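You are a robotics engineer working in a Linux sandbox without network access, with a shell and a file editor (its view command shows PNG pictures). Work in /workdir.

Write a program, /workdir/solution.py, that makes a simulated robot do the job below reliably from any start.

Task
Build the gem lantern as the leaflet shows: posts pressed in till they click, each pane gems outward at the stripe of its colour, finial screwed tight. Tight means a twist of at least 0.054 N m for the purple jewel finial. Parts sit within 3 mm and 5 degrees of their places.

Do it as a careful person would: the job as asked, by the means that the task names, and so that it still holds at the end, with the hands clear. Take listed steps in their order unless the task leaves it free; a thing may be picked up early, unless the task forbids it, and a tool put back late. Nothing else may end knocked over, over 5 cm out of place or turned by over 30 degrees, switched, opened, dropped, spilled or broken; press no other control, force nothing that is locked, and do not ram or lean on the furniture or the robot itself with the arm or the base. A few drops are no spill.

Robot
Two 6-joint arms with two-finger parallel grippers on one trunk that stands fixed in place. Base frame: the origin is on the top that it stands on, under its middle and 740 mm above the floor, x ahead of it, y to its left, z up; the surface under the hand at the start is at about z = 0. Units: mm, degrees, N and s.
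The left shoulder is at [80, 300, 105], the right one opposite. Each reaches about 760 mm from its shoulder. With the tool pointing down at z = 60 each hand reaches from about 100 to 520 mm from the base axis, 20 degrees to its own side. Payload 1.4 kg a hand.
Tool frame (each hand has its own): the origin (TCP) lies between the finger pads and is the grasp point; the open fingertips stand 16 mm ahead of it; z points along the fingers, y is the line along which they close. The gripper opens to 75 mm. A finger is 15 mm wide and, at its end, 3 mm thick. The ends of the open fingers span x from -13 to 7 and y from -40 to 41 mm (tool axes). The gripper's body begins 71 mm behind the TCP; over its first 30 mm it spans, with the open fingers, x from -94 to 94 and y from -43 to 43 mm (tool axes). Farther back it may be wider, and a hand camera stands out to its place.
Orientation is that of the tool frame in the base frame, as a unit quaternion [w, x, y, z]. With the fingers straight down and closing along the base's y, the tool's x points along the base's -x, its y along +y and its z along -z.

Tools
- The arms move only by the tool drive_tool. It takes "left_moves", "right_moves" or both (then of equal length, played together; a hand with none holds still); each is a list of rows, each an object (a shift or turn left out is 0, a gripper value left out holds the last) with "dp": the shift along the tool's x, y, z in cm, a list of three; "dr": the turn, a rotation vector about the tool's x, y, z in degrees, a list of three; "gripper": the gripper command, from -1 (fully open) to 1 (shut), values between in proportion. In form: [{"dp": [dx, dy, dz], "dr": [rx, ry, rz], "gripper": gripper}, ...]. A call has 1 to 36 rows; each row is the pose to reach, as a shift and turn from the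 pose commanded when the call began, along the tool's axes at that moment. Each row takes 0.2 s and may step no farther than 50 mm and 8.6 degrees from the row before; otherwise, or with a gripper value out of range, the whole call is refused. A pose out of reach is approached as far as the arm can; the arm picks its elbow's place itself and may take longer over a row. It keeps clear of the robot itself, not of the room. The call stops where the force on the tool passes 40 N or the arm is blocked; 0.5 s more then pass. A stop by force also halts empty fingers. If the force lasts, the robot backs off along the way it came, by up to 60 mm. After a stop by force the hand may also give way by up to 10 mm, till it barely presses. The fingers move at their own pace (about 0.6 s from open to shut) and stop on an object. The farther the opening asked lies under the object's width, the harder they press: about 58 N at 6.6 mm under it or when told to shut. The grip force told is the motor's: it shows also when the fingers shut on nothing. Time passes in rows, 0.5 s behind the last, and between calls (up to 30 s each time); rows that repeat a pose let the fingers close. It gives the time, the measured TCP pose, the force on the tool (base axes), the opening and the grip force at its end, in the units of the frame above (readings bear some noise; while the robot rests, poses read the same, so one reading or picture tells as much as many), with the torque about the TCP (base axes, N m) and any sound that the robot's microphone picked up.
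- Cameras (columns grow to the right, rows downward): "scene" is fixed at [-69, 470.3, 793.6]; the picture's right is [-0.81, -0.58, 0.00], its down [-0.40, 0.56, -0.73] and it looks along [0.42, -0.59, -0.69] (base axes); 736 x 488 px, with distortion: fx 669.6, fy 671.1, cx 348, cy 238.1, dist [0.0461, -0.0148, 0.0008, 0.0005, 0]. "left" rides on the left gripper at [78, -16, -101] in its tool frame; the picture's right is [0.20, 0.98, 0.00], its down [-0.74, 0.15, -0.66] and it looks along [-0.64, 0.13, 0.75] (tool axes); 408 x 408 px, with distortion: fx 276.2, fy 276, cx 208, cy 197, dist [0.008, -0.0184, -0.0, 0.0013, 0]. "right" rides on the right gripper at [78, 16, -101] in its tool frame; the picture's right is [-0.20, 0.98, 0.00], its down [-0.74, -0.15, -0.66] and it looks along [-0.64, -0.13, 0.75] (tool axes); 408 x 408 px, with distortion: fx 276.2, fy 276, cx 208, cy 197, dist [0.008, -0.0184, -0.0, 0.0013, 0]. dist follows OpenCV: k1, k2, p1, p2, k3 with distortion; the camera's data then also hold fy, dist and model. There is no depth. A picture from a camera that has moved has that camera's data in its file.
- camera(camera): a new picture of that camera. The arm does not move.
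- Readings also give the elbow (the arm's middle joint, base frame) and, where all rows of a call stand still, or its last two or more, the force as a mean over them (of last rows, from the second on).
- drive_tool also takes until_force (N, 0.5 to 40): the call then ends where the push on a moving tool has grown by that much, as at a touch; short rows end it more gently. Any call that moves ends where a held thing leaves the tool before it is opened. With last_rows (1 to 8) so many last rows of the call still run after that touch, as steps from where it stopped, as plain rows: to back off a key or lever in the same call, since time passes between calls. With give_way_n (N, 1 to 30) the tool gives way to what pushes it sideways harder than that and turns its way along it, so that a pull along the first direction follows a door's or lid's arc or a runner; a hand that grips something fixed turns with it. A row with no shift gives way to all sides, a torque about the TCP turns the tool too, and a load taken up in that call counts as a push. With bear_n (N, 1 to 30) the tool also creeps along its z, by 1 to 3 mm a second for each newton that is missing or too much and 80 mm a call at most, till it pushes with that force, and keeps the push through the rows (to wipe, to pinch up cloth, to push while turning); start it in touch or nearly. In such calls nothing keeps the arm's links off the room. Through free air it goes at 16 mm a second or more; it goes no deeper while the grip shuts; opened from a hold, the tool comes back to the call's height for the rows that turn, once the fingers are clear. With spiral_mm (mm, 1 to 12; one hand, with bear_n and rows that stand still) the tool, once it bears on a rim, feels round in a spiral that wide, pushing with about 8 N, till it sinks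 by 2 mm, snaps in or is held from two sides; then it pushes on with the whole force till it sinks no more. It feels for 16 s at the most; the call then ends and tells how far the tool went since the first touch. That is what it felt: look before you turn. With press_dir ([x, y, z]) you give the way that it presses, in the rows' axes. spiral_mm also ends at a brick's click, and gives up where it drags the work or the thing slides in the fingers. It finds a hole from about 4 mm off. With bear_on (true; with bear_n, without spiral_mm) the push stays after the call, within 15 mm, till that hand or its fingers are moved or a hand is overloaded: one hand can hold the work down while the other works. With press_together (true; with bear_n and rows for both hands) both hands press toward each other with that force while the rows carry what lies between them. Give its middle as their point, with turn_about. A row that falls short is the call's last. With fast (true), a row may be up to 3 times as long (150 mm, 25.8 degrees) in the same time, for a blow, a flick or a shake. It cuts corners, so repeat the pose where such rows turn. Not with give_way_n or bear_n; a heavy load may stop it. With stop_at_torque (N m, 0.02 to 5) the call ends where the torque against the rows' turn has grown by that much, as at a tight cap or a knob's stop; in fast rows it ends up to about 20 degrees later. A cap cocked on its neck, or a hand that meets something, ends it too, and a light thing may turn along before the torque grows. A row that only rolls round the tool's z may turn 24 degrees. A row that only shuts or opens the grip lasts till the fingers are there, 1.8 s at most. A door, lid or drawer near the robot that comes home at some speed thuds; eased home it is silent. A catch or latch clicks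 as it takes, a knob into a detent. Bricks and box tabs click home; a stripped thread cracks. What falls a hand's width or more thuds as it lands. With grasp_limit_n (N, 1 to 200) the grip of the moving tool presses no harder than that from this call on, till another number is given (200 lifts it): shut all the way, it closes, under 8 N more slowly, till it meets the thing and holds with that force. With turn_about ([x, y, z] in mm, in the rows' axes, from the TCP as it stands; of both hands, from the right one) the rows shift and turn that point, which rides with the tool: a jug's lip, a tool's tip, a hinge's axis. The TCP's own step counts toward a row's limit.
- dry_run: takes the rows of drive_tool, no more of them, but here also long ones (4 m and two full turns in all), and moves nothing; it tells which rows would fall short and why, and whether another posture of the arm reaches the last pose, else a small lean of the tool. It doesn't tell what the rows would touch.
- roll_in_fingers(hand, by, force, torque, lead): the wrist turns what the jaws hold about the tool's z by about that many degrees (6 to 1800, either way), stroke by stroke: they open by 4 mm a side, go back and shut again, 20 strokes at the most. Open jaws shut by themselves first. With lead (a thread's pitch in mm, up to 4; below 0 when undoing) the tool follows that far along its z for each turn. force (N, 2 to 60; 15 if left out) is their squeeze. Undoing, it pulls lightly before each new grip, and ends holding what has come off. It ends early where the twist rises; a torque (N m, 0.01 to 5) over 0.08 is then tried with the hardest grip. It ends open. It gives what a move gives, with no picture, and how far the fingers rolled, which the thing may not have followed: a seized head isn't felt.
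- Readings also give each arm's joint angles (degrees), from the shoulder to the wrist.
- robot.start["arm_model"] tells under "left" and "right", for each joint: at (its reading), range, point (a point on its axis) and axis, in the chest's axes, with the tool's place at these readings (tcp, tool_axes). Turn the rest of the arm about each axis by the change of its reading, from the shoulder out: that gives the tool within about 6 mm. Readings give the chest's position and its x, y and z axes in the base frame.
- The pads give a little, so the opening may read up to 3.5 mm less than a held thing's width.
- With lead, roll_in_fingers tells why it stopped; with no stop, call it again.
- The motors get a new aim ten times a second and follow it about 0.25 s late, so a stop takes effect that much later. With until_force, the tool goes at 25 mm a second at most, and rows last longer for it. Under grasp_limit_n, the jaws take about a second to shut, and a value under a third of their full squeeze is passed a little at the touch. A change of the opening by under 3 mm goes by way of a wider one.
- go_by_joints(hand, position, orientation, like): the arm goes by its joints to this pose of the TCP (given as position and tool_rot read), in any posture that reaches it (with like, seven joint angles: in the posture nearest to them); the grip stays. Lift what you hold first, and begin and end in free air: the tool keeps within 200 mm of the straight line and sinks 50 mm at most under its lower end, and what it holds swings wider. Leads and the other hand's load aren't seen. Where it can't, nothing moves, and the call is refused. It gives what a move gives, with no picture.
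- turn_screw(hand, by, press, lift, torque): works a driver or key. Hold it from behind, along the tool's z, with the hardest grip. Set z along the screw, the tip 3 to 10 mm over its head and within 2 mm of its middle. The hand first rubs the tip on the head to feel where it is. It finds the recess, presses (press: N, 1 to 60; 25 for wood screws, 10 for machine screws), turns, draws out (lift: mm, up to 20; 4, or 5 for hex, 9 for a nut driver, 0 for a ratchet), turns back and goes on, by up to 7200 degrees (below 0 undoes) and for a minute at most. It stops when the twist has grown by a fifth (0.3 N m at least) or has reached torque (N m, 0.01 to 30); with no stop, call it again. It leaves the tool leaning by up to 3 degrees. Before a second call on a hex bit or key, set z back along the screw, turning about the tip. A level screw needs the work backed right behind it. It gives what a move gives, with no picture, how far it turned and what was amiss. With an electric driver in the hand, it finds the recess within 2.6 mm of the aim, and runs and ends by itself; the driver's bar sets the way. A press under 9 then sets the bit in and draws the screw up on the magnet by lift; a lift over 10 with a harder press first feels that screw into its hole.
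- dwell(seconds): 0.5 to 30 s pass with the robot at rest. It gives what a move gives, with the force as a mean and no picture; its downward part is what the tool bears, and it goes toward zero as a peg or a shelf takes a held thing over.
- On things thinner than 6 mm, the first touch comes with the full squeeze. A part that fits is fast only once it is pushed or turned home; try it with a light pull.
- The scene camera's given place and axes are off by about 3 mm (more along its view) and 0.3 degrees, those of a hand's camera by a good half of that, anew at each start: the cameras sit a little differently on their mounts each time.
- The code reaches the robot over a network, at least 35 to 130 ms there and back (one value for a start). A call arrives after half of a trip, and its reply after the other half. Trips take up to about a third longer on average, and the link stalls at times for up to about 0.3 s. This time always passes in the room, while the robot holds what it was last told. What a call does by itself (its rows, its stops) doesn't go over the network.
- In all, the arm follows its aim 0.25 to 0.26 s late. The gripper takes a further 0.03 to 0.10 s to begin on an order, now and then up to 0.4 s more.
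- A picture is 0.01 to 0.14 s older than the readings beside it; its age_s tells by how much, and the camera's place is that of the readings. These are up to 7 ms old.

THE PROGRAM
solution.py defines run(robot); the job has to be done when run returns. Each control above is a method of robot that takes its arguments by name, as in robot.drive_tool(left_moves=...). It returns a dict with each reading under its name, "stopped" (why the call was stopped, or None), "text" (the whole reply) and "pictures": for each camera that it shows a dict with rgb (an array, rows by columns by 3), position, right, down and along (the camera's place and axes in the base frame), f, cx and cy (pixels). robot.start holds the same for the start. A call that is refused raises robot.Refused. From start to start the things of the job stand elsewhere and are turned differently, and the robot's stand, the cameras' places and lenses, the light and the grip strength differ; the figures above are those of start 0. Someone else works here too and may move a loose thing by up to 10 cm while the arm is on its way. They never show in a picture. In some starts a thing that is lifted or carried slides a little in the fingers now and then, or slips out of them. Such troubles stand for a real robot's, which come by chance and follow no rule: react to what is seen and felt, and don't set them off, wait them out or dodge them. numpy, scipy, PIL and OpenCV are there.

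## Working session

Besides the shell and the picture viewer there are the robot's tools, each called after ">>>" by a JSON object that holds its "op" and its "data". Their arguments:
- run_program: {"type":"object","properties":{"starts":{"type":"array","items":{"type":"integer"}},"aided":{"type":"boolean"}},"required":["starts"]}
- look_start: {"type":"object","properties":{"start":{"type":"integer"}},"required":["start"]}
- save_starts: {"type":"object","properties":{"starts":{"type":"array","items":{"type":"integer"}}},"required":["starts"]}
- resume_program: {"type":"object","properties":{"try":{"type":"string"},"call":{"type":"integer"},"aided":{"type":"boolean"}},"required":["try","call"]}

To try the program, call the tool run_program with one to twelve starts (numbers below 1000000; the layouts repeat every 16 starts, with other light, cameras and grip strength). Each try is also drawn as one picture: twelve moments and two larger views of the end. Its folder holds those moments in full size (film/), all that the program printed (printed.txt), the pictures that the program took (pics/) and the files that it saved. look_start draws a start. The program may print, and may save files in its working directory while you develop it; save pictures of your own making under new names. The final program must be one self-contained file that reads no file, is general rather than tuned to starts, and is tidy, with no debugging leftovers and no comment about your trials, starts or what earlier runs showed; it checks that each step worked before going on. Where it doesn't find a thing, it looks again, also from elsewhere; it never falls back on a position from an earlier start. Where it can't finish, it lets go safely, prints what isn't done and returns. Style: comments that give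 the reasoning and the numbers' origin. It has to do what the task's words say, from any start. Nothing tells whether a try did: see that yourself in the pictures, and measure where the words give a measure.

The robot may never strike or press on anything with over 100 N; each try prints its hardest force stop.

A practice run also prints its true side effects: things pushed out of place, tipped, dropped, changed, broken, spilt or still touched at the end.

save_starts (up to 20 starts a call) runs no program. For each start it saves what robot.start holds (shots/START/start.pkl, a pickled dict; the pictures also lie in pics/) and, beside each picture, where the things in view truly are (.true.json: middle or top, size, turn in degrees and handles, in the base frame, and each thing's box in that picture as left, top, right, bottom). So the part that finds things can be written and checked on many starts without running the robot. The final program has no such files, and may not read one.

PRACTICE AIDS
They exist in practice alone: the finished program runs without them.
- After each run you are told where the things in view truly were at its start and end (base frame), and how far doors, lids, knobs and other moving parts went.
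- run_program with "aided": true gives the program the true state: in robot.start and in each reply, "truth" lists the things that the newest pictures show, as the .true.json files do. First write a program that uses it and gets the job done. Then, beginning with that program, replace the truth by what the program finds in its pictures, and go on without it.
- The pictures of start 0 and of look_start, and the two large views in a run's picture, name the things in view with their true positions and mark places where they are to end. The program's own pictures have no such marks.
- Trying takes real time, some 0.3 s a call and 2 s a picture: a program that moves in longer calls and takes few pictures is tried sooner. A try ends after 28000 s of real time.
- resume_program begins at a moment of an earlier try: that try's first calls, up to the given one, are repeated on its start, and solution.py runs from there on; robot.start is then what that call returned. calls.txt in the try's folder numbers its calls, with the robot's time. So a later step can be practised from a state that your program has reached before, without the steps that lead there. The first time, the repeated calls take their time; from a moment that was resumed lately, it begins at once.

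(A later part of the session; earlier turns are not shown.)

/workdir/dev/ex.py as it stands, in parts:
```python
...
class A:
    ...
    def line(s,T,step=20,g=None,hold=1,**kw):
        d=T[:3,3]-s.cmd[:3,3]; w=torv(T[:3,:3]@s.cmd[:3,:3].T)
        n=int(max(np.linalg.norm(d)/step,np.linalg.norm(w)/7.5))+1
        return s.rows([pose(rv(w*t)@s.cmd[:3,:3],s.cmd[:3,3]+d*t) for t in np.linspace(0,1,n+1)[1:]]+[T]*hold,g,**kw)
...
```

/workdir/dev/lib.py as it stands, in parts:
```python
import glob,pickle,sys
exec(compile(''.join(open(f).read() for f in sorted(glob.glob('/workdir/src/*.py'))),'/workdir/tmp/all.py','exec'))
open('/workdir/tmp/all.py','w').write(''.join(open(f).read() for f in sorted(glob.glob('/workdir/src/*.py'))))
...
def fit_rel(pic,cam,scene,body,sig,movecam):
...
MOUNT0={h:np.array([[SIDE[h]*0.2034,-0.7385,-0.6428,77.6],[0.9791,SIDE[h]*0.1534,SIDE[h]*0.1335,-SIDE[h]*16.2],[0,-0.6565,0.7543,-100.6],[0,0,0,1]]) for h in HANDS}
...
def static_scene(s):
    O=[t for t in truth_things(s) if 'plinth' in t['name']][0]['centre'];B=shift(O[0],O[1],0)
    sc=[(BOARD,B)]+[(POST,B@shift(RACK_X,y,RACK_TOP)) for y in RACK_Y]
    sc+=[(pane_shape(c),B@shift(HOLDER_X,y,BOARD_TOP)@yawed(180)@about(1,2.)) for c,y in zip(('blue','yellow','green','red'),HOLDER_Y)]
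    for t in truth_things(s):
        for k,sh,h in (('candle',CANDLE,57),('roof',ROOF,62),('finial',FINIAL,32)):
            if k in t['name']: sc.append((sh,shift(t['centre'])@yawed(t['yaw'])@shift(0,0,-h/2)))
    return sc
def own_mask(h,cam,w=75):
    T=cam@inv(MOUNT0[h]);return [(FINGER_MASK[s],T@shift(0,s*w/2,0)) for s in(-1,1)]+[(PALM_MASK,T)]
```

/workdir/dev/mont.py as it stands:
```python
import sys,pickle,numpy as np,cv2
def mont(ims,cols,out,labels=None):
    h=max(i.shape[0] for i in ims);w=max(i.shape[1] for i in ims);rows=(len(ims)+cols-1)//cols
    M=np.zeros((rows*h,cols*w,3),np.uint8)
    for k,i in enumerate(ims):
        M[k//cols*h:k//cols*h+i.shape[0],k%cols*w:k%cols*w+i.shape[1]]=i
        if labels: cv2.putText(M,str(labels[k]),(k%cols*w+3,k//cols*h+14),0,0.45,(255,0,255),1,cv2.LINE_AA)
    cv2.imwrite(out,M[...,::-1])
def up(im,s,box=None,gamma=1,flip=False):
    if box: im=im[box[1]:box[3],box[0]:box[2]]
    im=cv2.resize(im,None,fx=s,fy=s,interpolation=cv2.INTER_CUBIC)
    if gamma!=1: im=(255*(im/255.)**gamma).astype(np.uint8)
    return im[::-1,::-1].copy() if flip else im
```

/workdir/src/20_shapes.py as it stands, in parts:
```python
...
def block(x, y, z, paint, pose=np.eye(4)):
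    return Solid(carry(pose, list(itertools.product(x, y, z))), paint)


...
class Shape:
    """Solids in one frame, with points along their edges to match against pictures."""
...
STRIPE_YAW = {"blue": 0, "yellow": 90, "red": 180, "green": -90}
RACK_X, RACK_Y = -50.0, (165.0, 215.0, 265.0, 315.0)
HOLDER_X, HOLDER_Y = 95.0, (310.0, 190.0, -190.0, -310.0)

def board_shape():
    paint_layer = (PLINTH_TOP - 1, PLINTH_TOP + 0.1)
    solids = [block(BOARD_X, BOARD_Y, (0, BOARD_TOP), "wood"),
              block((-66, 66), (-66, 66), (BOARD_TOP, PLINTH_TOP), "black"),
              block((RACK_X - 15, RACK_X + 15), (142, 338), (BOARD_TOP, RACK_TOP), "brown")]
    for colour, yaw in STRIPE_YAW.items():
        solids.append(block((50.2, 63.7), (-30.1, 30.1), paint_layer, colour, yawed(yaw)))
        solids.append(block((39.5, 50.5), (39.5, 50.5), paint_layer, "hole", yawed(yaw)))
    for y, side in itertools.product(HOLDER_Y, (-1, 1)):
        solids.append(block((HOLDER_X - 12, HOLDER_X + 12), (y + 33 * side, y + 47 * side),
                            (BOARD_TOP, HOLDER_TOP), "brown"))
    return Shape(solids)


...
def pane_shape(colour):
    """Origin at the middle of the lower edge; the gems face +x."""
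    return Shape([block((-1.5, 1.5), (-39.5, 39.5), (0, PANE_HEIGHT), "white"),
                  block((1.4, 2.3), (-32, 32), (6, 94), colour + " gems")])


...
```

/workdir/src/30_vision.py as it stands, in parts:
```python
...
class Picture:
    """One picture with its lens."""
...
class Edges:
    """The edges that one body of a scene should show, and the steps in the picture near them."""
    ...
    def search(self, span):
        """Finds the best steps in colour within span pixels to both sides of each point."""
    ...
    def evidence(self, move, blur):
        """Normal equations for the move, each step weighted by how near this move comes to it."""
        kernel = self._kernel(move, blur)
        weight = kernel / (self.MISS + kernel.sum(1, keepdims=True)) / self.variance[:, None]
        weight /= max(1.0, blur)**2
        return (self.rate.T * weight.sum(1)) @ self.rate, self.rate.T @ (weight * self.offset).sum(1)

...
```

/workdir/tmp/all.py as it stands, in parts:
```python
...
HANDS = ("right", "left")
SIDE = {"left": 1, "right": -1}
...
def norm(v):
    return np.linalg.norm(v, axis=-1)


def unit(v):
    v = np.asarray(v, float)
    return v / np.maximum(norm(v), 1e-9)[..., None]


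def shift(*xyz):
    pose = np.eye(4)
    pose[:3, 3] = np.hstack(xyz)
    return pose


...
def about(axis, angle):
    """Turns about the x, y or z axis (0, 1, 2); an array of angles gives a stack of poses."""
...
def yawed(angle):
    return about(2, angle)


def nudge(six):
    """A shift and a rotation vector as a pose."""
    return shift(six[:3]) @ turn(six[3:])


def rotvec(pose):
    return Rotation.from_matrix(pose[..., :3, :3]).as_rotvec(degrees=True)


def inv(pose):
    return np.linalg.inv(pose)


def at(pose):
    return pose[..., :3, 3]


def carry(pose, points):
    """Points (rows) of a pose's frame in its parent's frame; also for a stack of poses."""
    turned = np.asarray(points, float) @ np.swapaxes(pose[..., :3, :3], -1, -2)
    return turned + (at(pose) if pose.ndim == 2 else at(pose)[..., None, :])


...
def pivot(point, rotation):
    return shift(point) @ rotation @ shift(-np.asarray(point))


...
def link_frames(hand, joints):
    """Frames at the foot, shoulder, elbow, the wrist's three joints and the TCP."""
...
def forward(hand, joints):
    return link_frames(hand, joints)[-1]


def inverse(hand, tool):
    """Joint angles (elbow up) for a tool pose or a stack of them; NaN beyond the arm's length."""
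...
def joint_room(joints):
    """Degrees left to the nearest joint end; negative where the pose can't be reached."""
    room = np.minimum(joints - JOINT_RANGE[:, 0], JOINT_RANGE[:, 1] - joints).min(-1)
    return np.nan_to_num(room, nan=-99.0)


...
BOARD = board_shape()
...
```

View /workdir/tmp/a.png

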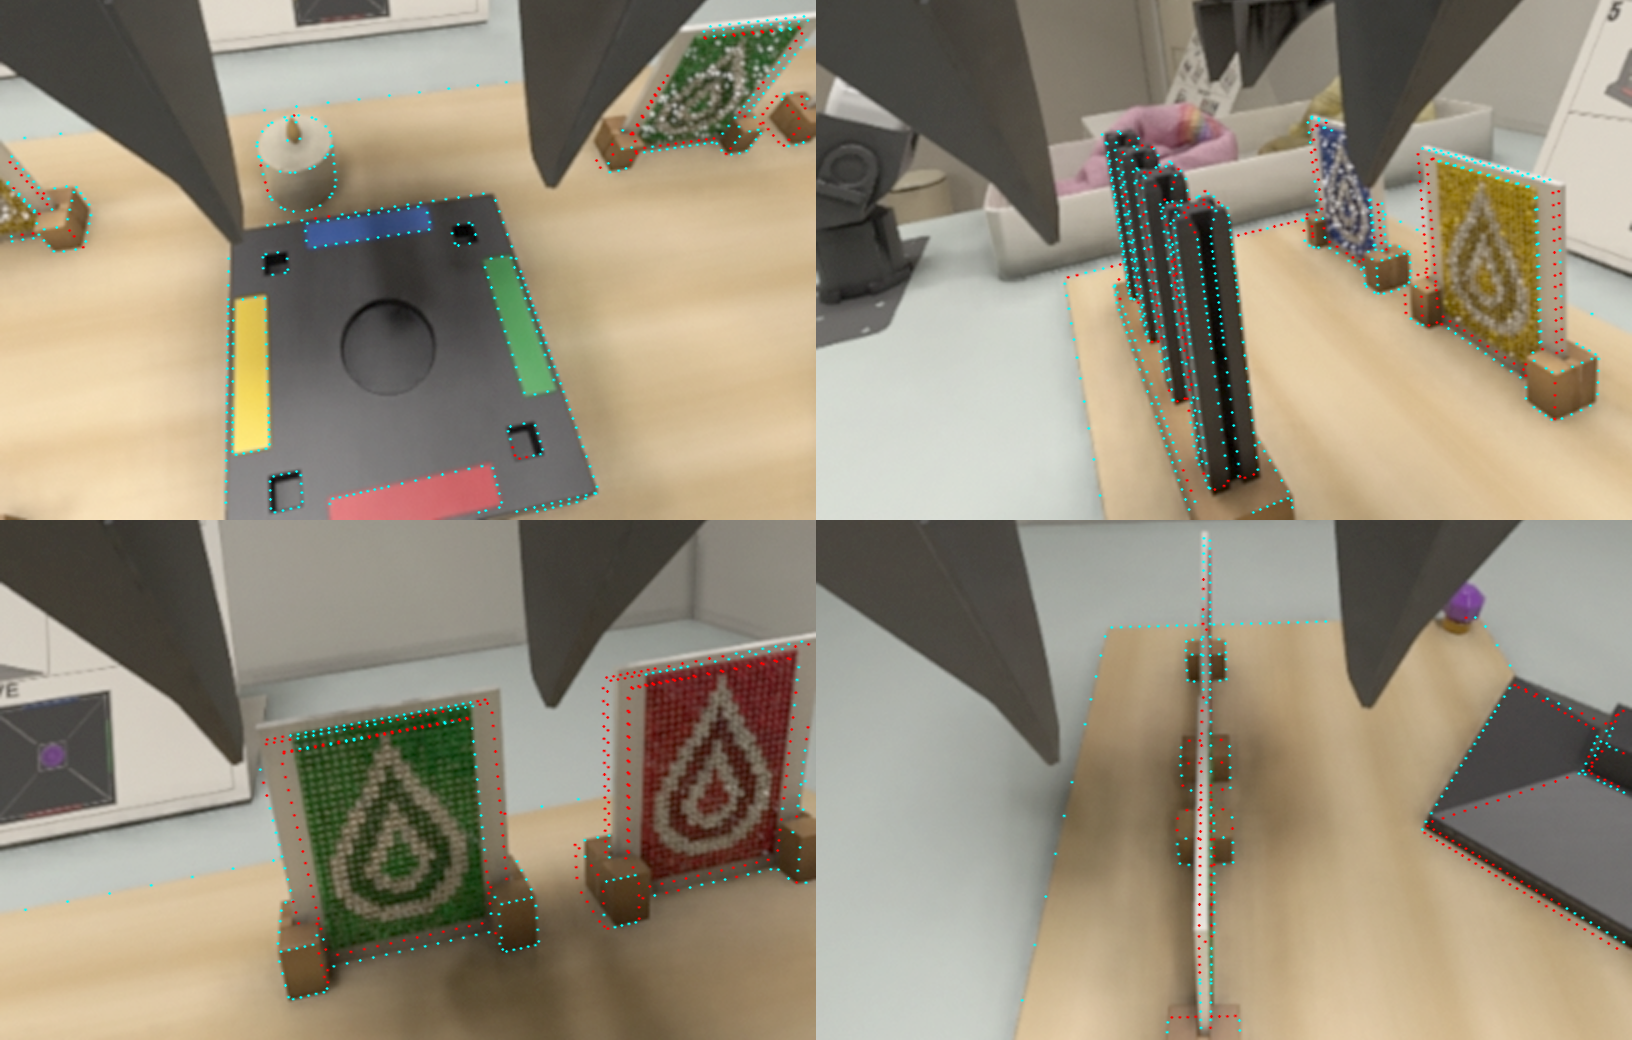

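```bash
cd /workdir/dev; cat > t2.py <<'E'
from lib import *
from scipy.optimize import least_squares
core=Shape(BOARD.solids[:2]+BOARD.solids[3:11]);rest=Shape(BOARD.solids[2:3]+BOARD.solids[11:])
out=[]
for s in (7,5,13):
  for h in HANDS:
    L=[l for l in pickle.load(open(f'../runs/004_start{s}/log_{h}.pkl','rb')) if l['tag'] in('cal','small')]
    for l in L:
        p=Picture(h,l['pic']);sc=static_scene(s)
        if len(sys.argv)<2: sc=[(core,sc[0][1]),(rest,sc[0][1])]+sc[1:]
        cam,sh,e=fit_rel(p,p.told,sc+own_mask(h,p.told),0,[8,8,8,3,3,3],True)
        cam,sh,e=fit_rel(p,cam,sc+own_mask(h,cam),0,[8,8,8,3,3,3],True)
        out.append(dict(s=s,h=h,pic=l['pic'],cam=cam,share=sh,tag=l['tag'],info=e.evidence(np.zeros(6),.6)[0],centre=e.centre,read=l['read']))
    print(s,h,np.array([o['share'] for o in out[-len(L):]]).round(1))
pickle.dump(out,open('../tmp/cal.pkl','wb'))
E
python3 t2.py; cat > t3.py <<'E'
from lib import *
from scipy.optimize import least_squares
out=pickle.load(open('../tmp/cal.pkl','rb'))
def grav(h,q):
    F=link_frames(h,q);pts=[(carry(F[1],[0,0,132]),1.2,1),(carry(F[2],[0,0,126]),0.9,2),(at(F[4]),0.9,3),(carry(F[5],[0,0,80]),0.7,5)]
    ax=[F[0][:3,2],F[1][:3,1],F[2][:3,1],F[3][:3,1],F[4][:3,0]*-SIDE[h],F[5][:3,2]]
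    return np.array([sum(np.cross(p-at(F[j]),[0,0,-9.81*m])@ax[j]/1000 for p,m,k in pts if k>=j) for j in range(6)])
for s in (7,5,13):
  for h in HANDS:
    D=[o for o in out if o['s']==s and o['h']==h and o['share']>.65]
    Q=np.array([inverse(h,Picture(h,o['pic']).told@inv(MOUNT0[h])) for o in D]);G=np.array([grav(h,q) for q in Q])
    def err(x):
        C=nudge(x[12:18])@forward(h,Q+x[:6]+G*x[18:24]+np.tanh(G/0.03)*x[24:30])@MOUNT0[h]@nudge(x[6:12])
        E=[]
        for c,o in zip(C,D):
            M=c@inv(o['cam']);P=at(static_scene_O)+[0,0,33];E.append(np.r_[carry(M,P)-P,rotvec(M)])
        return np.array(E)
    static_scene_O=static_scene(s)[0][1]
    print('==',s,h,len(D),'raw',np.sqrt((err(np.zeros(30))**2).mean(0)))
    for name,sig in (('off',[3]*6+[2]*3+[.3]*3+[1e-3]*18),('base',[3]*6+[2]*3+[.3]*3+[2]*3+[.5]*3+[1e-3]*12),('sag',[3]*6+[2]*3+[.3]*3+[1e-3]*6+[.5]*6+[1e-3]*6),('sag+play',[3]*6+[2]*3+[.3]*3+[1e-3]*6+[.5]*12)):
        r=least_squares(lambda x:np.r_[(err(x)/[.3,.3,.3,.12,.12,.12]).ravel(),x/sig],np.zeros(30),loss='soft_l1')
        print(name,np.sqrt((err(r.x)**2).mean(0)),r.x[np.array(sig)>.01])
E
python3 t3.py
```

```text
7 right [1.  1.  1.  1.  1.  1.  1.  1.  1.  1.  0.9 1.  1.  1.  1.  1.  1.  1.  1.  1.  1.  1.  1.  1.  1.  1.  1.  1.  1.  1.  1.  1.  1.  1.  1.  1. ]
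7 left [0.9 1.  1.  1.  1.  1.  1.  1.  0.9 1.  0.9 1.  0.9 0.9 0.9 0.9 0.9 0.9 1.  1. ]
5 right [1.  1.  1.  1.  1.  1.  1.  1.  1.  1.  1.  1.  0.9 0.9 0.9 0.9 0.9 0.9 1.  1. ]
5 left [1.  1.  1.  1.  1.  1.  1.  1.  1.  1.  1.  1.  1.  1.  1.  1.  1.  1.  0.9 1.  1.  1.  1.  0.9 1.  0.9 1.  0.9 1.  0.9 1.  1.  1.  1.  1.  1. ]
13 right [1.  0.9 0.9 0.9 0.9 0.9 0.9 0.9 1.  1.  1.  1.  0.9 0.9 0.9 0.9 0.9 0.9 1.  1.  1.  0.9 0.9 1.  1.  0.9 0.9 1.  0.9 1.  0.9 1.  1.  1.  1.  1. ]
13 left [0.9 1.  0.9 0.9 0.9 0.9 0.9 0.9 1.  0.9 1.  1.  1.  1.  0.9 1.  1.  1.  0.9 1. ]
== 7 right 36 raw [2.32 4.21 8.33 0.72 2.37 0.21]
off [0.78 0.84 1.61 0.21 0.3  0.14] [  1.03  -1.68   2.89  -3.17   1.09   0.6    0.31   7.02 -11.98  -0.25   0.03   0.02]
base [0.27 0.45 0.43 0.14 0.12 0.12] [ 1.39 -0.28 -0.21 -1.67  0.89 -0.1  -0.39  1.09 -4.23 -0.19  0.1   0.11 -2.98  0.99 -2.03 -0.21 -0.01 -1.14]
sag [0.65 0.79 0.79 0.22 0.35 0.14] [  1.08  -2.25   4.7   -3.04   1.1    0.65   0.34   5.83 -10.46  -0.25   0.01  -0.     0.     0.22  -0.4    0.6    0.61   0.  ]
sag+play [0.64 0.81 0.47 0.22 0.35 0.13] [  1.08  -2.67   4.63  -3.04   1.12   0.65   0.31   5.78 -10.48  -0.22   0.02   0.01  -0.     0.21  -0.41   0.71   0.02   0.     0.     0.44   0.07  -0.03   0.1    0.  ]
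== 7 left 20 raw [ 5.99 21.8  16.26  3.14  1.1   2.04]
off [0.91 0.59 0.64 0.26 0.11 0.16] [-0.96  0.89  0.37  1.89  0.54  0.89 -1.2   0.83 -3.61  0.04  0.25  0.34]
base [0.85 0.58 0.37 0.06 0.04 0.11] [-0.93  0.65  0.76  1.57  0.33  1.95 -0.71  1.05 -3.4   0.01  0.19  0.19  4.23  5.93 -1.49  0.71 -0.64 -0.84]
sag [0.9  0.55 0.57 0.23 0.12 0.15] [-0.93  0.7  -1.68  2.6   0.58  0.89 -1.02  0.71 -3.21  0.06  0.25  0.32 -0.    0.02  0.36 -0.8   0.25 -0.  ]
sag+play [0.91 0.55 0.61 0.22 0.12 0.15] [-0.92  0.71 -1.79  2.61  0.6   0.9  -0.95  0.66 -3.21  0.06  0.25  0.31 -0.    0.01  0.38 -0.85 -0.17 -0.   -0.    0.02 -0.04  0.05  0.08  0.  ]
== 5 right 20 raw [ 4.24 14.29 10.9   3.16  1.4   2.09]
off [0.96 0.66 1.13 0.45 0.31 0.18] [-1.11  1.29 -0.25  2.16 -0.17 -3.41 -2.43  3.14  1.    0.12  0.08  0.17]
base [0.8  0.62 0.34 0.31 0.17 0.19] [-1.29 -0.41  0.4   2.61 -0.66 -2.18 -1.62  0.91 -0.62 -0.29  0.12  0.18  5.81 -3.71 -7.68 -1.41 -0.29  1.15]
sag [0.9  0.68 0.7  0.53 0.28 0.17] [-1.19  1.86 -4.81  2.91 -0.22 -3.47 -1.71  1.47  1.55 -0.04  0.06  0.12 -0.   -0.04  0.71 -0.41 -0.12 -0.  ]
sag+play [0.92 0.69 0.7  0.54 0.26 0.17] [-1.19  1.83 -4.8   2.81 -0.24 -3.48 -1.66  1.7   1.3  -0.04  0.06  0.12  0.   -0.04  0.73 -0.44  0.06  0.    0.    0.04 -0.07  0.06 -0.05  0.  ]
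== 5 left 36 raw [ 2.71 10.04  2.57  1.21  1.25  3.67]
off [0.7  0.58 0.49 0.23 0.12 0.13] [-0.05  0.06  0.07  0.8   1.35  3.61  0.7   1.26 -2.06 -0.04 -0.11 -0.19]
base [0.59 0.53 0.43 0.08 0.06 0.12] [ 0.12 -0.51 -0.4   1.44  1.4   4.02  0.28  1.48 -2.91 -0.16 -0.07 -0.12  1.08  1.48 -4.04  0.3   0.39 -0.27]
sag [0.67 0.59 0.37 0.16 0.11 0.13] [-0.03  0.13 -2.4   1.56  1.35  3.63  0.75 -0.85  0.17 -0.08 -0.11 -0.19  0.    0.    0.31  0.03  0.97 -0.  ]
sag+play [0.63 0.58 0.4  0.16 0.11 0.13] [-0.03  0.14 -2.31  1.54  1.36  3.63  0.72 -0.87  0.25 -0.07 -0.1  -0.18 -0.   -0.    0.3   0.01  0.39  0.    0.    0.   -0.05  0.04  0.11  0.  ]
== 13 right 36 raw [ 7.98 19.96 11.12  2.15  3.45  2.12]
off [1.   1.35 1.74 0.41 0.4  0.3 ] [-2.49  1.04 -0.73  3.33 -1.28  0.11  0.23 -1.36  1.    0.08  0.05  0.03]
base [0.46 0.44 0.27 0.19 0.12 0.14] [-1.69  0.24  0.33  3.42 -1.72  2.1  -0.31  2.41 -4.65 -0.1   0.12  0.16  9.34 -5.9  -8.48 -0.82 -0.71  1.1 ]
sag [0.99 1.14 0.92 0.57 0.32 0.28] [-2.65  2.07 -3.5   3.93 -1.43 -0.03  0.16 -2.84  1.15 -0.14  0.08  0.05  0.   -0.15  0.39 -0.26  0.15  0.  ]
sag+play [0.96 1.13 0.93 0.57 0.33 0.28] [-2.66  2.02 -3.45  3.86 -1.44 -0.04  0.18 -2.83  1.14 -0.13  0.08  0.05 -0.   -0.15  0.39 -0.25 -0.04  0.    0.    0.05 -0.06  0.07  0.05  0.  ]
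== 13 left 20 raw [ 8.37 34.2   9.21  4.31  3.87  1.35]
off [2.03 1.81 4.1  1.03 0.48 0.14] [  3.64  -3.56   7.15 -10.05   1.67   4.77   0.76   8.37  -3.42  -0.14  -0.03  -0.12]
base [0.81 0.56 0.21 0.06 0.08 0.12] [ 3.77  0.45  0.45 -7.08 -0.71  1.2  -0.1   2.46  3.45  0.01  0.09  0.06 -4.27 -1.02  0.01  0.82 -0.67  4.23]
sag [1.69 1.3  1.88 1.37 0.2  0.21] [ 3.43 -6.23 10.17 -9.79  1.32  4.59  0.6   6.59 -0.15  0.01 -0.06 -0.14 -0.    0.26 -0.59  0.5   2.35 -0.  ]
sag+play [1.59 1.29 1.83 1.37 0.22 0.21] [ 3.44 -6.11 10.32 -9.81  1.27  4.61  0.53  6.94 -0.66 -0.01 -0.06 -0.14 -0.    0.26 -0.62  0.52  1.59 -0.    0.   -0.08  0.08 -0.08  0.14  0.  ]
```

```bash
cd /workdir/dev; python3 - <<'E'
s=open('t3.py').read()
s=s.replace("C=nudge(x[12:18])@","C=pivot(ARM_FOOT*[1,SIDE[h],0],nudge(x[12:18]))@").replace("np.tanh(G/0.03)*x[24:30]","np.where(abs(G)>0.06,0,Dq)*x[24:30]")
s=s.replace("    def err(x):","    Dq=np.tanh(np.diff(np.vstack([[-20,-30,95,75,90,0],Q]),axis=0)/.15)\n    def err(x):")
a=s.index("    for name,sig in");b=s.index("        r=least")
s=s[:a]+"    B=[3]*6+[2]*3+[.3]*3+[6]*3+[1.5]*3\n    for name,sig in (('base',B+[1e-3]*12),('sag',B+[1e-3,.2,.2,1,1,1e-3]+[1e-3]*6),('play',B+[1e-3,.2,.2,1,1,1e-3]+[.3,1e-3,1e-3,1e-3,.3,.3])):\n"+s[b:]
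s+="    if s==5 and h=='left': print(np.c_[err(r.x),Dq[:,0]][:18])\n"
open('t3.py','w').write(s)
E
python3 t3.py
```

```text
== 7 right 36 raw [2.32 4.21 8.33 0.72 2.37 0.21]
base [0.27 0.45 0.43 0.14 0.12 0.12] [ 0.2  -0.28 -0.24 -1.65  0.89 -0.1  -0.4   1.1  -4.23 -0.18  0.1   0.12 -8.99 -0.14 -1.01 -0.21 -0.01  0.05]
sag [0.25 0.44 0.42 0.14 0.12 0.12] [ 0.2   0.06 -1.35 -1.13  0.89 -0.08 -0.39 -0.2  -2.74 -0.19  0.1   0.11 -8.14  0.19 -1.41 -0.07 -0.37  0.05  0.01  0.12 -0.02  0.97]
play [0.26 0.32 0.42 0.13 0.12 0.09] [ 0.24  0.21 -1.46 -1.2   0.87 -0.07 -0.39 -0.35 -2.61 -0.19  0.11  0.11 -8.37 -0.09 -1.12 -0.06 -0.43  0.06  0.    0.14  0.03  1.11 -0.09 -0.03  0.01]
== 7 left 20 raw [ 5.99 21.8  16.26  3.14  1.1   2.04]
base [0.86 0.58 0.37 0.05 0.04 0.11] [ 0.02  0.57  0.68  1.69  0.31  2.09 -0.73  1.34 -3.76  0.    0.19  0.19  9.86  5.2   2.03  0.78 -0.69 -0.  ]
sag [0.85 0.58 0.25 0.05 0.04 0.09] [-0.08  0.43 -0.66  2.23  0.32  1.97 -0.63  0.14 -2.06  0.04  0.16  0.16  9.97  2.41  1.09  0.08 -1.01  0.02  0.05  0.24 -0.18  1.27]
play [0.67 0.56 0.28 0.06 0.05 0.08] [-0.04  0.9  -0.26  1.9   0.31  1.99 -0.52 -0.24 -2.04  0.03  0.19  0.18  9.53  3.85  3.37  0.14 -0.96  0.01  0.02  0.18 -0.2   1.12 -0.06  0.13  0.01]
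== 5 right 20 raw [ 4.24 14.29 10.9   3.16  1.4   2.09]
base [0.8  0.63 0.35 0.3  0.15 0.2 ] [ 0.02 -0.59 -0.11  3.14 -0.71 -1.99 -1.54  0.94 -0.92 -0.32  0.11  0.17 13.37 -2.91 -2.52 -1.58 -0.28  0.01]
sag [0.78 0.61 0.29 0.29 0.15 0.2 ] [-0.02 -0.85  0.14  2.64 -0.77 -2.   -1.48  1.2  -1.51 -0.4   0.14  0.2  11.79 -5.61 -0.53 -2.3   0.08 -0.   -0.02 -0.03  0.14 -0.91]
play [0.48 0.33 0.35 0.28 0.16 0.18] [-0.03 -0.4  -0.61  3.26 -0.7  -2.07 -1.72  1.73 -2.27 -0.4   0.14  0.2  11.23 -5.17 -3.82 -2.18  0.09 -0.01 -0.04 -0.04  0.08 -0.76 -0.12  0.04 -0.04]
== 5 left 36 raw [ 2.71 10.04  2.57  1.21  1.25  3.67]
base [0.57 0.52 0.42 0.08 0.06 0.12] [ 0.33 -0.5  -0.62  1.64  1.39  4.05  0.29  1.6  -3.02 -0.16 -0.07 -0.12  2.73  1.27 -3.84  0.33  0.39 -0.08]
sag [0.55 0.54 0.37 0.08 0.06 0.12] [ 0.33 -0.33 -2.36  2.04  1.39  4.04  0.34  0.64 -1.68 -0.13 -0.09 -0.14  3.35  0.59 -4.18  0.06  0.12 -0.08  0.02  0.26  0.01  0.79]
play [0.41 0.45 0.39 0.07 0.06 0.08] [ 0.3  -0.19 -2.41  1.89  1.41  4.01  0.23  0.31 -1.34 -0.13 -0.09 -0.13  3.03  0.53 -3.21 -0.02  0.07 -0.07  0.02  0.29  0.03  1.02 -0.09 -0.    0.01]
[[ 1.22  0.77  0.66  0.06 -0.01  0.16  1.  ]
 [ 0.22 -0.16 -0.58 -0.04  0.05  0.02 -1.  ]
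 [ 0.08  0.27 -0.1  -0.08  0.08 -0.07  1.  ]
 [ 0.21  0.2   0.06 -0.03  0.04 -0.06 -0.82]
 [-0.28 -0.19  0.47 -0.05  0.   -0.06  0.99]
 [ 0.33  0.28  0.24 -0.11  0.01  0.01 -0.99]
 [-0.33 -0.11  0.12 -0.07  0.02 -0.06  1.  ]
 [ 0.13  0.25  0.27 -0.06  0.05 -0.   -0.95]
 [ 0.09 -0.3  -0.43  0.04  0.06  0.05 -1.  ]
 [-0.08 -0.33 -0.32 -0.04  0.06 -0.04  1.  ]
 [-0.33  0.09  0.45  0.   -0.07  0.17  1.  ]
 [-0.12  0.09  0.08  0.09  0.07 -0.01 -1.  ]
 [ 0.19  0.12 -0.45  0.01  0.03  0.03 -1.  ]
 [ 0.13  0.25 -0.69 -0.04 -0.03  0.02 -0.99]
 [-0.16 -0.35 -0.33 -0.07  0.01 -0.04  1.  ]
 [ 0.43  0.29 -0.45 -0.08 -0.02  0.02 -0.99]
 [-0.03 -0.06 -0.59  0.05  0.02 -0.04  0.96]
 [-0.13 -0.48 -0.16 -0.03  0.01 -0.07 -0.68]]
== 13 right 36 raw [ 7.98 19.96 11.12  2.15  3.45  2.12]
base [0.46 0.44 0.28 0.19 0.11 0.14] [-0.44  0.25  0.17  3.56 -1.72  2.15 -0.29  2.51 -4.69 -0.09  0.12  0.16 15.34 -4.85 -4.1  -0.84 -0.74 -0.11]
sag [0.46 0.44 0.26 0.2  0.1  0.12] [-0.4   0.66 -0.59  3.58 -1.72  2.21 -0.15  0.31 -2.14 -0.09  0.1   0.13 15.64 -4.93 -1.92 -0.51 -1.08 -0.1   0.    0.11  0.29  1.1 ]
play [0.36 0.36 0.27 0.21 0.11 0.11] [-0.41  0.67 -0.97  3.79 -1.72  2.2  -0.1   0.52 -2.25 -0.07  0.1   0.12 16.33 -4.04 -3.   -0.35 -1.2  -0.1   0.02  0.16  0.28  1.43 -0.08 -0.1  -0.03]
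== 13 left 20 raw [ 8.37 34.2   9.21  4.31  3.87  1.35]
base [0.81 0.56 0.21 0.06 0.08 0.12] [ -0.41   0.46   0.04  -6.66  -0.72   1.15  -0.13   2.71   3.11   0.01   0.09   0.06 -26.5    1.85   2.84   0.85  -0.63   0.1 ]
sag [0.82 0.53 0.18 0.06 0.07 0.11] [ -0.42   0.26  -0.38  -6.18  -0.71   1.14  -0.16   1.95   3.8    0.02   0.07   0.05 -25.41   0.49   0.61   0.6   -0.78   0.1    0.04  -0.02   0.49   0.66]
play [0.73 0.4  0.23 0.06 0.07 0.08] [ -0.43   0.31  -0.47  -6.43  -0.74   1.12  -0.18   0.76   4.84   0.05   0.07   0.05 -25.9    1.16   3.41   0.57  -0.82   0.11   0.04   0.06   0.33   0.76  -0.1    0.
  -0.04]
```

```bash
cd /workdir/dev; sed -i "s/^exec(compile(''.join(open(f).read() for f in sorted(glob.glob('\/workdir\/src\/\*.py'))),/exec(compile(''.join(open(f).read() for f in sorted(glob.glob('\/workdir\/src\/*.py'))).replace('self.count = len(keep)','self.count = len(keep); self.kept = keep'),/" lib.py; cat >> lib.py <<'E'
def edge_report(views,body,R=3.5,minn=15,filt=None):
    "views: (pic,cam,scene); prints for each model edge where the pictures put it"
    acc={}
    for p,cam,sc in views:
        b=body(sc) if callable(body) else body
        if b is None: continue
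        sh,pose=sc[b];e=Edges(p,cam,sc,b)
        if not e.count: continue
        e.search(8)
        for i,k in enumerate(e.kept): acc.setdefault(sh.line[k],[]).append((e.rate[i,:3]@pose[:3,:3],e.offset[i],e.strength[i]))
    for ln in sorted(acc):
        v=acc[ln]
        if len(v)<minn: continue
        mid=sh.point[sh.line==ln].mean(0);d=sh.along[ln]
        if filt and not filt(sh.solid[ln],mid,d): continue
        A,O,S=map(np.array,zip(*v));a=unit(np.cross(d,np.eye(3)[np.argmin(abs(d))]));b=np.cross(d,a)
        g=np.arange(-R,R+.01,.2);G=np.array([x*a+y*b for x in g for y in g])
        sc=np.array([np.log1p((S*np.exp(-.5*((O-(A@m)[:,None])/.6)**2)).max(1)/.08).mean() for m in G])-0.01*norm(G)**2
        m=G[sc.argmax()];w=np.linalg.eigvalsh(unit(A).T@unit(A)/len(A))
        print(sh.solid[ln],'mid',mid.round(1),'dir',d.round(1),'->',(mid+m).round(1),'n',len(v),'sc %.1f cond %.2f'%(sc.max(),w[1]**.5))
E
cat > t4.py <<'E'
from lib import *
out=[o for o in pickle.load(open('../tmp/cal.pkl','rb')) if o['tag']=='cal']
SC={s:static_scene(s) for s in(5,7,13)}
V=[(Picture(o['h'],o['pic']),o['cam'],SC[o['s']]+own_mask(o['h'],o['cam'])) for o in out]
edge_report(V,0,filt=lambda s,m,d:s in(0,2,13,15,16) and m[2]>1,minn=40)
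print('green');edge_report(V,7,minn=40)
E
python3 t4.py
```

```text
0 mid [  35. -400.    9.] dir [-1.  0.  0.] -> [  35.  -400.3    8.7] n 365 sc 2.2 cond 0.07
0 mid [165.   0.   9.] dir [0. 1. 0.] -> [164.9   0.    8.7] n 1746 sc 2.3 cond 0.19
0 mid [-95.   0.   9.] dir [ 0. -1.  0.] -> [-94.9   0.    7.9] n 1290 sc 2.1 cond 0.33
0 mid [ 35. 400.   9.] dir [1. 0. 0.] -> [ 35.  399.9  10.7] n 143 sc 1.9 cond 0.06
2 mid [-65. 240.   9.] dir [ 0. -1.  0.] -> [-66.5 240.   10.1] n 379 sc 2.3 cond 0.19
2 mid [-50. 142.   9.] dir [-1.  0.  0.] -> [-50.  145.5   9.7] n 219 sc 2.3 cond 0.20
2 mid [-35. 240.   9.] dir [ 0. -1.  0.] -> [-33.9 240.    9.3] n 82 sc 2.2 cond 0.16
2 mid [-35.  142.   17.5] dir [ 0.  0. -1.] -> [-34.9 145.5  17.5] n 116 sc 2.0 cond 0.34
2 mid [-65.  142.   17.5] dir [ 0.  0. -1.] -> [-66.3 145.5  17.5] n 103 sc 1.4 cond 0.48
2 mid [-50. 142.  26.] dir [-1.  0.  0.] -> [-50.  145.5  25.9] n 288 sc 1.8 cond 0.43
2 mid [-35. 240.  26.] dir [0. 1. 0.] -> [-34.3 240.   25.9] n 237 sc 2.0 cond 0.40
2 mid [-65. 240.  26.] dir [ 0. -1.  0.] -> [-66.3 240.   26.1] n 398 sc 2.0 cond 0.28
13 mid [ 83. 150.   9.] dir [0. 1. 0.] -> [ 83.9 150.    9.3] n 108 sc 2.5 cond 0.18
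13 mid [ 95. 143.   9.] dir [-1.  0.  0.] -> [ 95.  145.9   8.9] n 173 sc 2.3 cond 0.24
13 mid [ 83. 157.  20.] dir [ 0.  0. -1.] -> [ 84.1 159.7  20. ] n 188 sc 1.7 cond 0.45
13 mid [ 95. 157.  31.] dir [-1.  0.  0.] -> [ 95.  159.7  30.5] n 100 sc 1.7 cond 0.36
13 mid [107. 143.  20.] dir [0. 0. 1.] -> [107.3 145.7  20. ] n 182 sc 2.4 cond 0.33
13 mid [107. 150.  31.] dir [ 0. -1.  0.] -> [107.3 150.   30.7] n 99 sc 2.4 cond 0.21
13 mid [ 83. 143.  20.] dir [ 0.  0. -1.] -> [ 83.7 145.9  20. ] n 201 sc 1.2 cond 0.49
13 mid [ 83. 150.  31.] dir [0. 1. 0.] -> [ 83.5 150.   30.7] n 108 sc 2.0 cond 0.22
13 mid [ 95. 143.  31.] dir [1. 0. 0.] -> [ 95.  145.7  30.5] n 207 sc 1.9 cond 0.44
15 mid [  83. -230.    9.] dir [0. 1. 0.] -> [  84.1 -230.     9.1] n 77 sc 2.5 cond 0.24
15 mid [  95. -223.    9.] dir [-1.  0.  0.] -> [  95.  -221.9    9.7] n 68 sc 2.5 cond 0.21
15 mid [  83. -223.   20.] dir [ 0.  0. -1.] -> [  82.9 -221.1   20. ] n 168 sc 1.5 cond 0.35
15 mid [  95. -223.   31.] dir [-1.  0.  0.] -> [  95.  -221.9   30.5] n 54 sc 2.3 cond 0.22
15 mid [  83. -237.   20.] dir [ 0.  0. -1.] -> [  84.1 -235.9   20. ] n 147 sc 2.3 cond 0.32
15 mid [  83. -230.   31.] dir [0. 1. 0.] -> [  83.9 -230.    30.5] n 71 sc 2.1 cond 0.27
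15 mid [  95. -237.   31.] dir [1. 0. 0.] -> [  95.  -235.1   31.5] n 94 sc 2.0 cond 0.23
16 mid [  83. -150.    9.] dir [ 0. -1.  0.] -> [  83.9 -150.     9.1] n 154 sc 2.4 cond 0.20
16 mid [  95. -143.    9.] dir [-1.  0.  0.] -> [  95.  -145.5    9.7] n 250 sc 2.5 cond 0.28
16 mid [  83. -157.   20.] dir [ 0.  0. -1.] -> [  83.9 -159.5   20. ] n 247 sc 2.1 cond 0.44
16 mid [  95. -157.   31.] dir [-1.  0.  0.] -> [  95.  -159.3   31.1] n 142 sc 1.9 cond 0.34
16 mid [ 107. -143.   20.] dir [0. 0. 1.] -> [ 106.9 -145.5   20. ] n 235 sc 2.4 cond 0.39
16 mid [ 107. -150.   31.] dir [0. 1. 0.] -> [ 107.3 -150.    30.5] n 135 sc 2.3 cond 0.21
16 mid [  83. -143.   20.] dir [ 0.  0. -1.] -> [  83.5 -145.7   20. ] n 277 sc 1.3 cond 0.49
16 mid [  83. -150.   31.] dir [ 0. -1.  0.] -> [  83.5 -150.    30.5] n 160 sc 1.9 cond 0.22
16 mid [  95. -143.   31.] dir [1. 0. 0.] -> [  95.  -145.5   30.9] n 275 sc 2.0 cond 0.41
green
0 mid [1.5 0.  0. ] dir [ 0. -1.  0.] -> [0.6 0.  0.1] n 421 sc 2.2 cond 0.14
0 mid [  1.5 -39.5  49. ] dir [ 0.  0. -1.] -> [  0.6 -38.6  49. ] n 835 sc 1.8 cond 0.51
0 mid [ -1.5 -39.5  49. ] dir [ 0.  0. -1.] -> [  0.6 -38.8  49. ] n 659 sc 1.7 cond 0.39
0 mid [ 1.5 39.5 49. ] dir [0. 0. 1.] -> [ 0.6 40.  49. ] n 305 sc 1.9 cond 0.28
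0 mid [ 1.5  0.  98. ] dir [0. 1. 0.] -> [ 0.2  0.  97.3] n 520 sc 2.0 cond 0.23
0 mid [-1.5  0.  98. ] dir [ 0. -1.  0.] -> [-0.2  0.  97.1] n 520 sc 2.0 cond 0.23
1 mid [ 2.3 -0.   6. ] dir [ 0. -1.  0.] -> [ 2.8 -0.   2.5] n 452 sc 1.8 cond 0.19
1 mid [  2.3 -32.   50. ] dir [ 0.  0. -1.] -> [  0.6 -28.5  50. ] n 765 sc 2.1 cond 0.48
1 mid [  1.4 -32.   50. ] dir [ 0.  0. -1.] -> [  0.9 -28.7  50. ] n 588 sc 2.2 cond 0.36
1 mid [ 2.3 32.  50. ] dir [0. 0. 1.] -> [ 1.6 29.7 50. ] n 523 sc 1.8 cond 0.35
1 mid [ 2.3  0.  94. ] dir [0. 1. 0.] -> [-0.   0.  97.1] n 425 sc 2.0 cond 0.21
1 mid [ 1.4 -0.  94. ] dir [ 0. -1.  0.] -> [-0.3 -0.  96.9] n 416 sc 2.0 cond 0.19
```

```bash
cd /workdir/dev; python3 - <<'E'
s=open('../src/20_shapes.py').read()
s=s.replace("(RACK_X - 15, RACK_X + 15), (142, 338)","(RACK_X - 16, RACK_X + 16), (145.5, 334.5)").replace("(HOLDER_X - 12, HOLDER_X + 12), (y + 33 * side, y + 47 * side)","(HOLDER_X - 11.7, HOLDER_X + 11.7), (y + 30.5 * side, y + 44.5 * side)").replace("HOLDER_X, HOLDER_Y = 95.0","HOLDER_X, HOLDER_Y = 95.3")
s=s.replace("block((-1.5, 1.5), (-39.5","block((-1.2, 1.2), (-39.5").replace("block((1.4, 2.3), (-32, 32), (6, 94)","block((1.1, 2.0), (-29.2, 29.2), (3, 95)")
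open('../src/20_shapes.py','w').write(s)
E
cat > t5.py <<'E'
from lib import *
DOWN=about(1,180.)
for x0,y0 in((310,-205),(310,-105),(310,-55),(310,45),(310,95),(260,145)):
    B=shift(x0,y0,0);print('board',x0,y0)
    for c,y in zip(('blue','yellow','green','red'),HOLDER_Y):
        pick=B@shift(95,y,9)@yawed(180);place=B@yawed(STRIPE_YAW[c])@shift(45,0,33);o=[]
        for h in HANDS:
            for f in(90,-90):
                th=np.arange(-60,61,5.);G=shift(0,0,88)@yawed(f)@about(1,-th)@DOWN
                rp=np.min([joint_room(inverse(h,shift(0,0,z)@pick@G)) for z in(0,35)],0)
                rl=np.min([joint_room(inverse(h,shift(0,0,z)@place@G)) for z in(0,108)],0)
                r=np.minimum(rp,rl)
                if r.max()>0: o.append('%s%+d th %d..%d best %d@%d'%(h[0],f,th[r>0].min(),th[r>0].max(),r.max(),th[r.argmax()]))
        print('   ',c,o)
E
python3 t5.py
```

```text
board 310 -205
    blue []
    yellow ['r-90 th 15..60 best 35@55']
    green ['r+90 th 15..60 best 14@40']
    red []
board 310 -105
    blue []
    yellow ['r-90 th 30..60 best 38@60']
    green ['r+90 th 20..35 best 4@20']
    red []
board 310 -55
    blue []
    yellow ['r-90 th 40..60 best 35@60']
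    green ['r+90 th 20..25 best 2@20', 'l+90 th 60..60 best 21@60']
    red ['r-90 th 20..20 best 1@20']
board 310 45
    blue ['l+90 th -50..-30 best 1@-40', 'l-90 th 30..55 best 9@35']
    yellow ['r-90 th 55..60 best 23@60', 'l-90 th 20..20 best 1@20']
    green ['l+90 th 40..60 best 35@60']
    red ['r-90 th 25..50 best 7@30']
board 310 95
    blue ['l+90 th -60..-20 best 13@-55', 'l-90 th 30..60 best 15@50']
    yellow ['l-90 th 20..35 best 4@20']
    green ['l+90 th 30..60 best 37@60']
    red ['r-90 th 30..60 best 12@35', 'l+90 th 55..60 best 31@60']
board 260 145
    blue ['l+90 th -60..-25 best 11@-60', 'l-90 th 30..60 best 11@60']
    yellow ['l-90 th 20..50 best 9@30']
    green ['l+90 th 20..60 best 30@60']
    red ['r-90 th 35..60 best 25@55', 'l+90 th 35..60 best 12@60']
```

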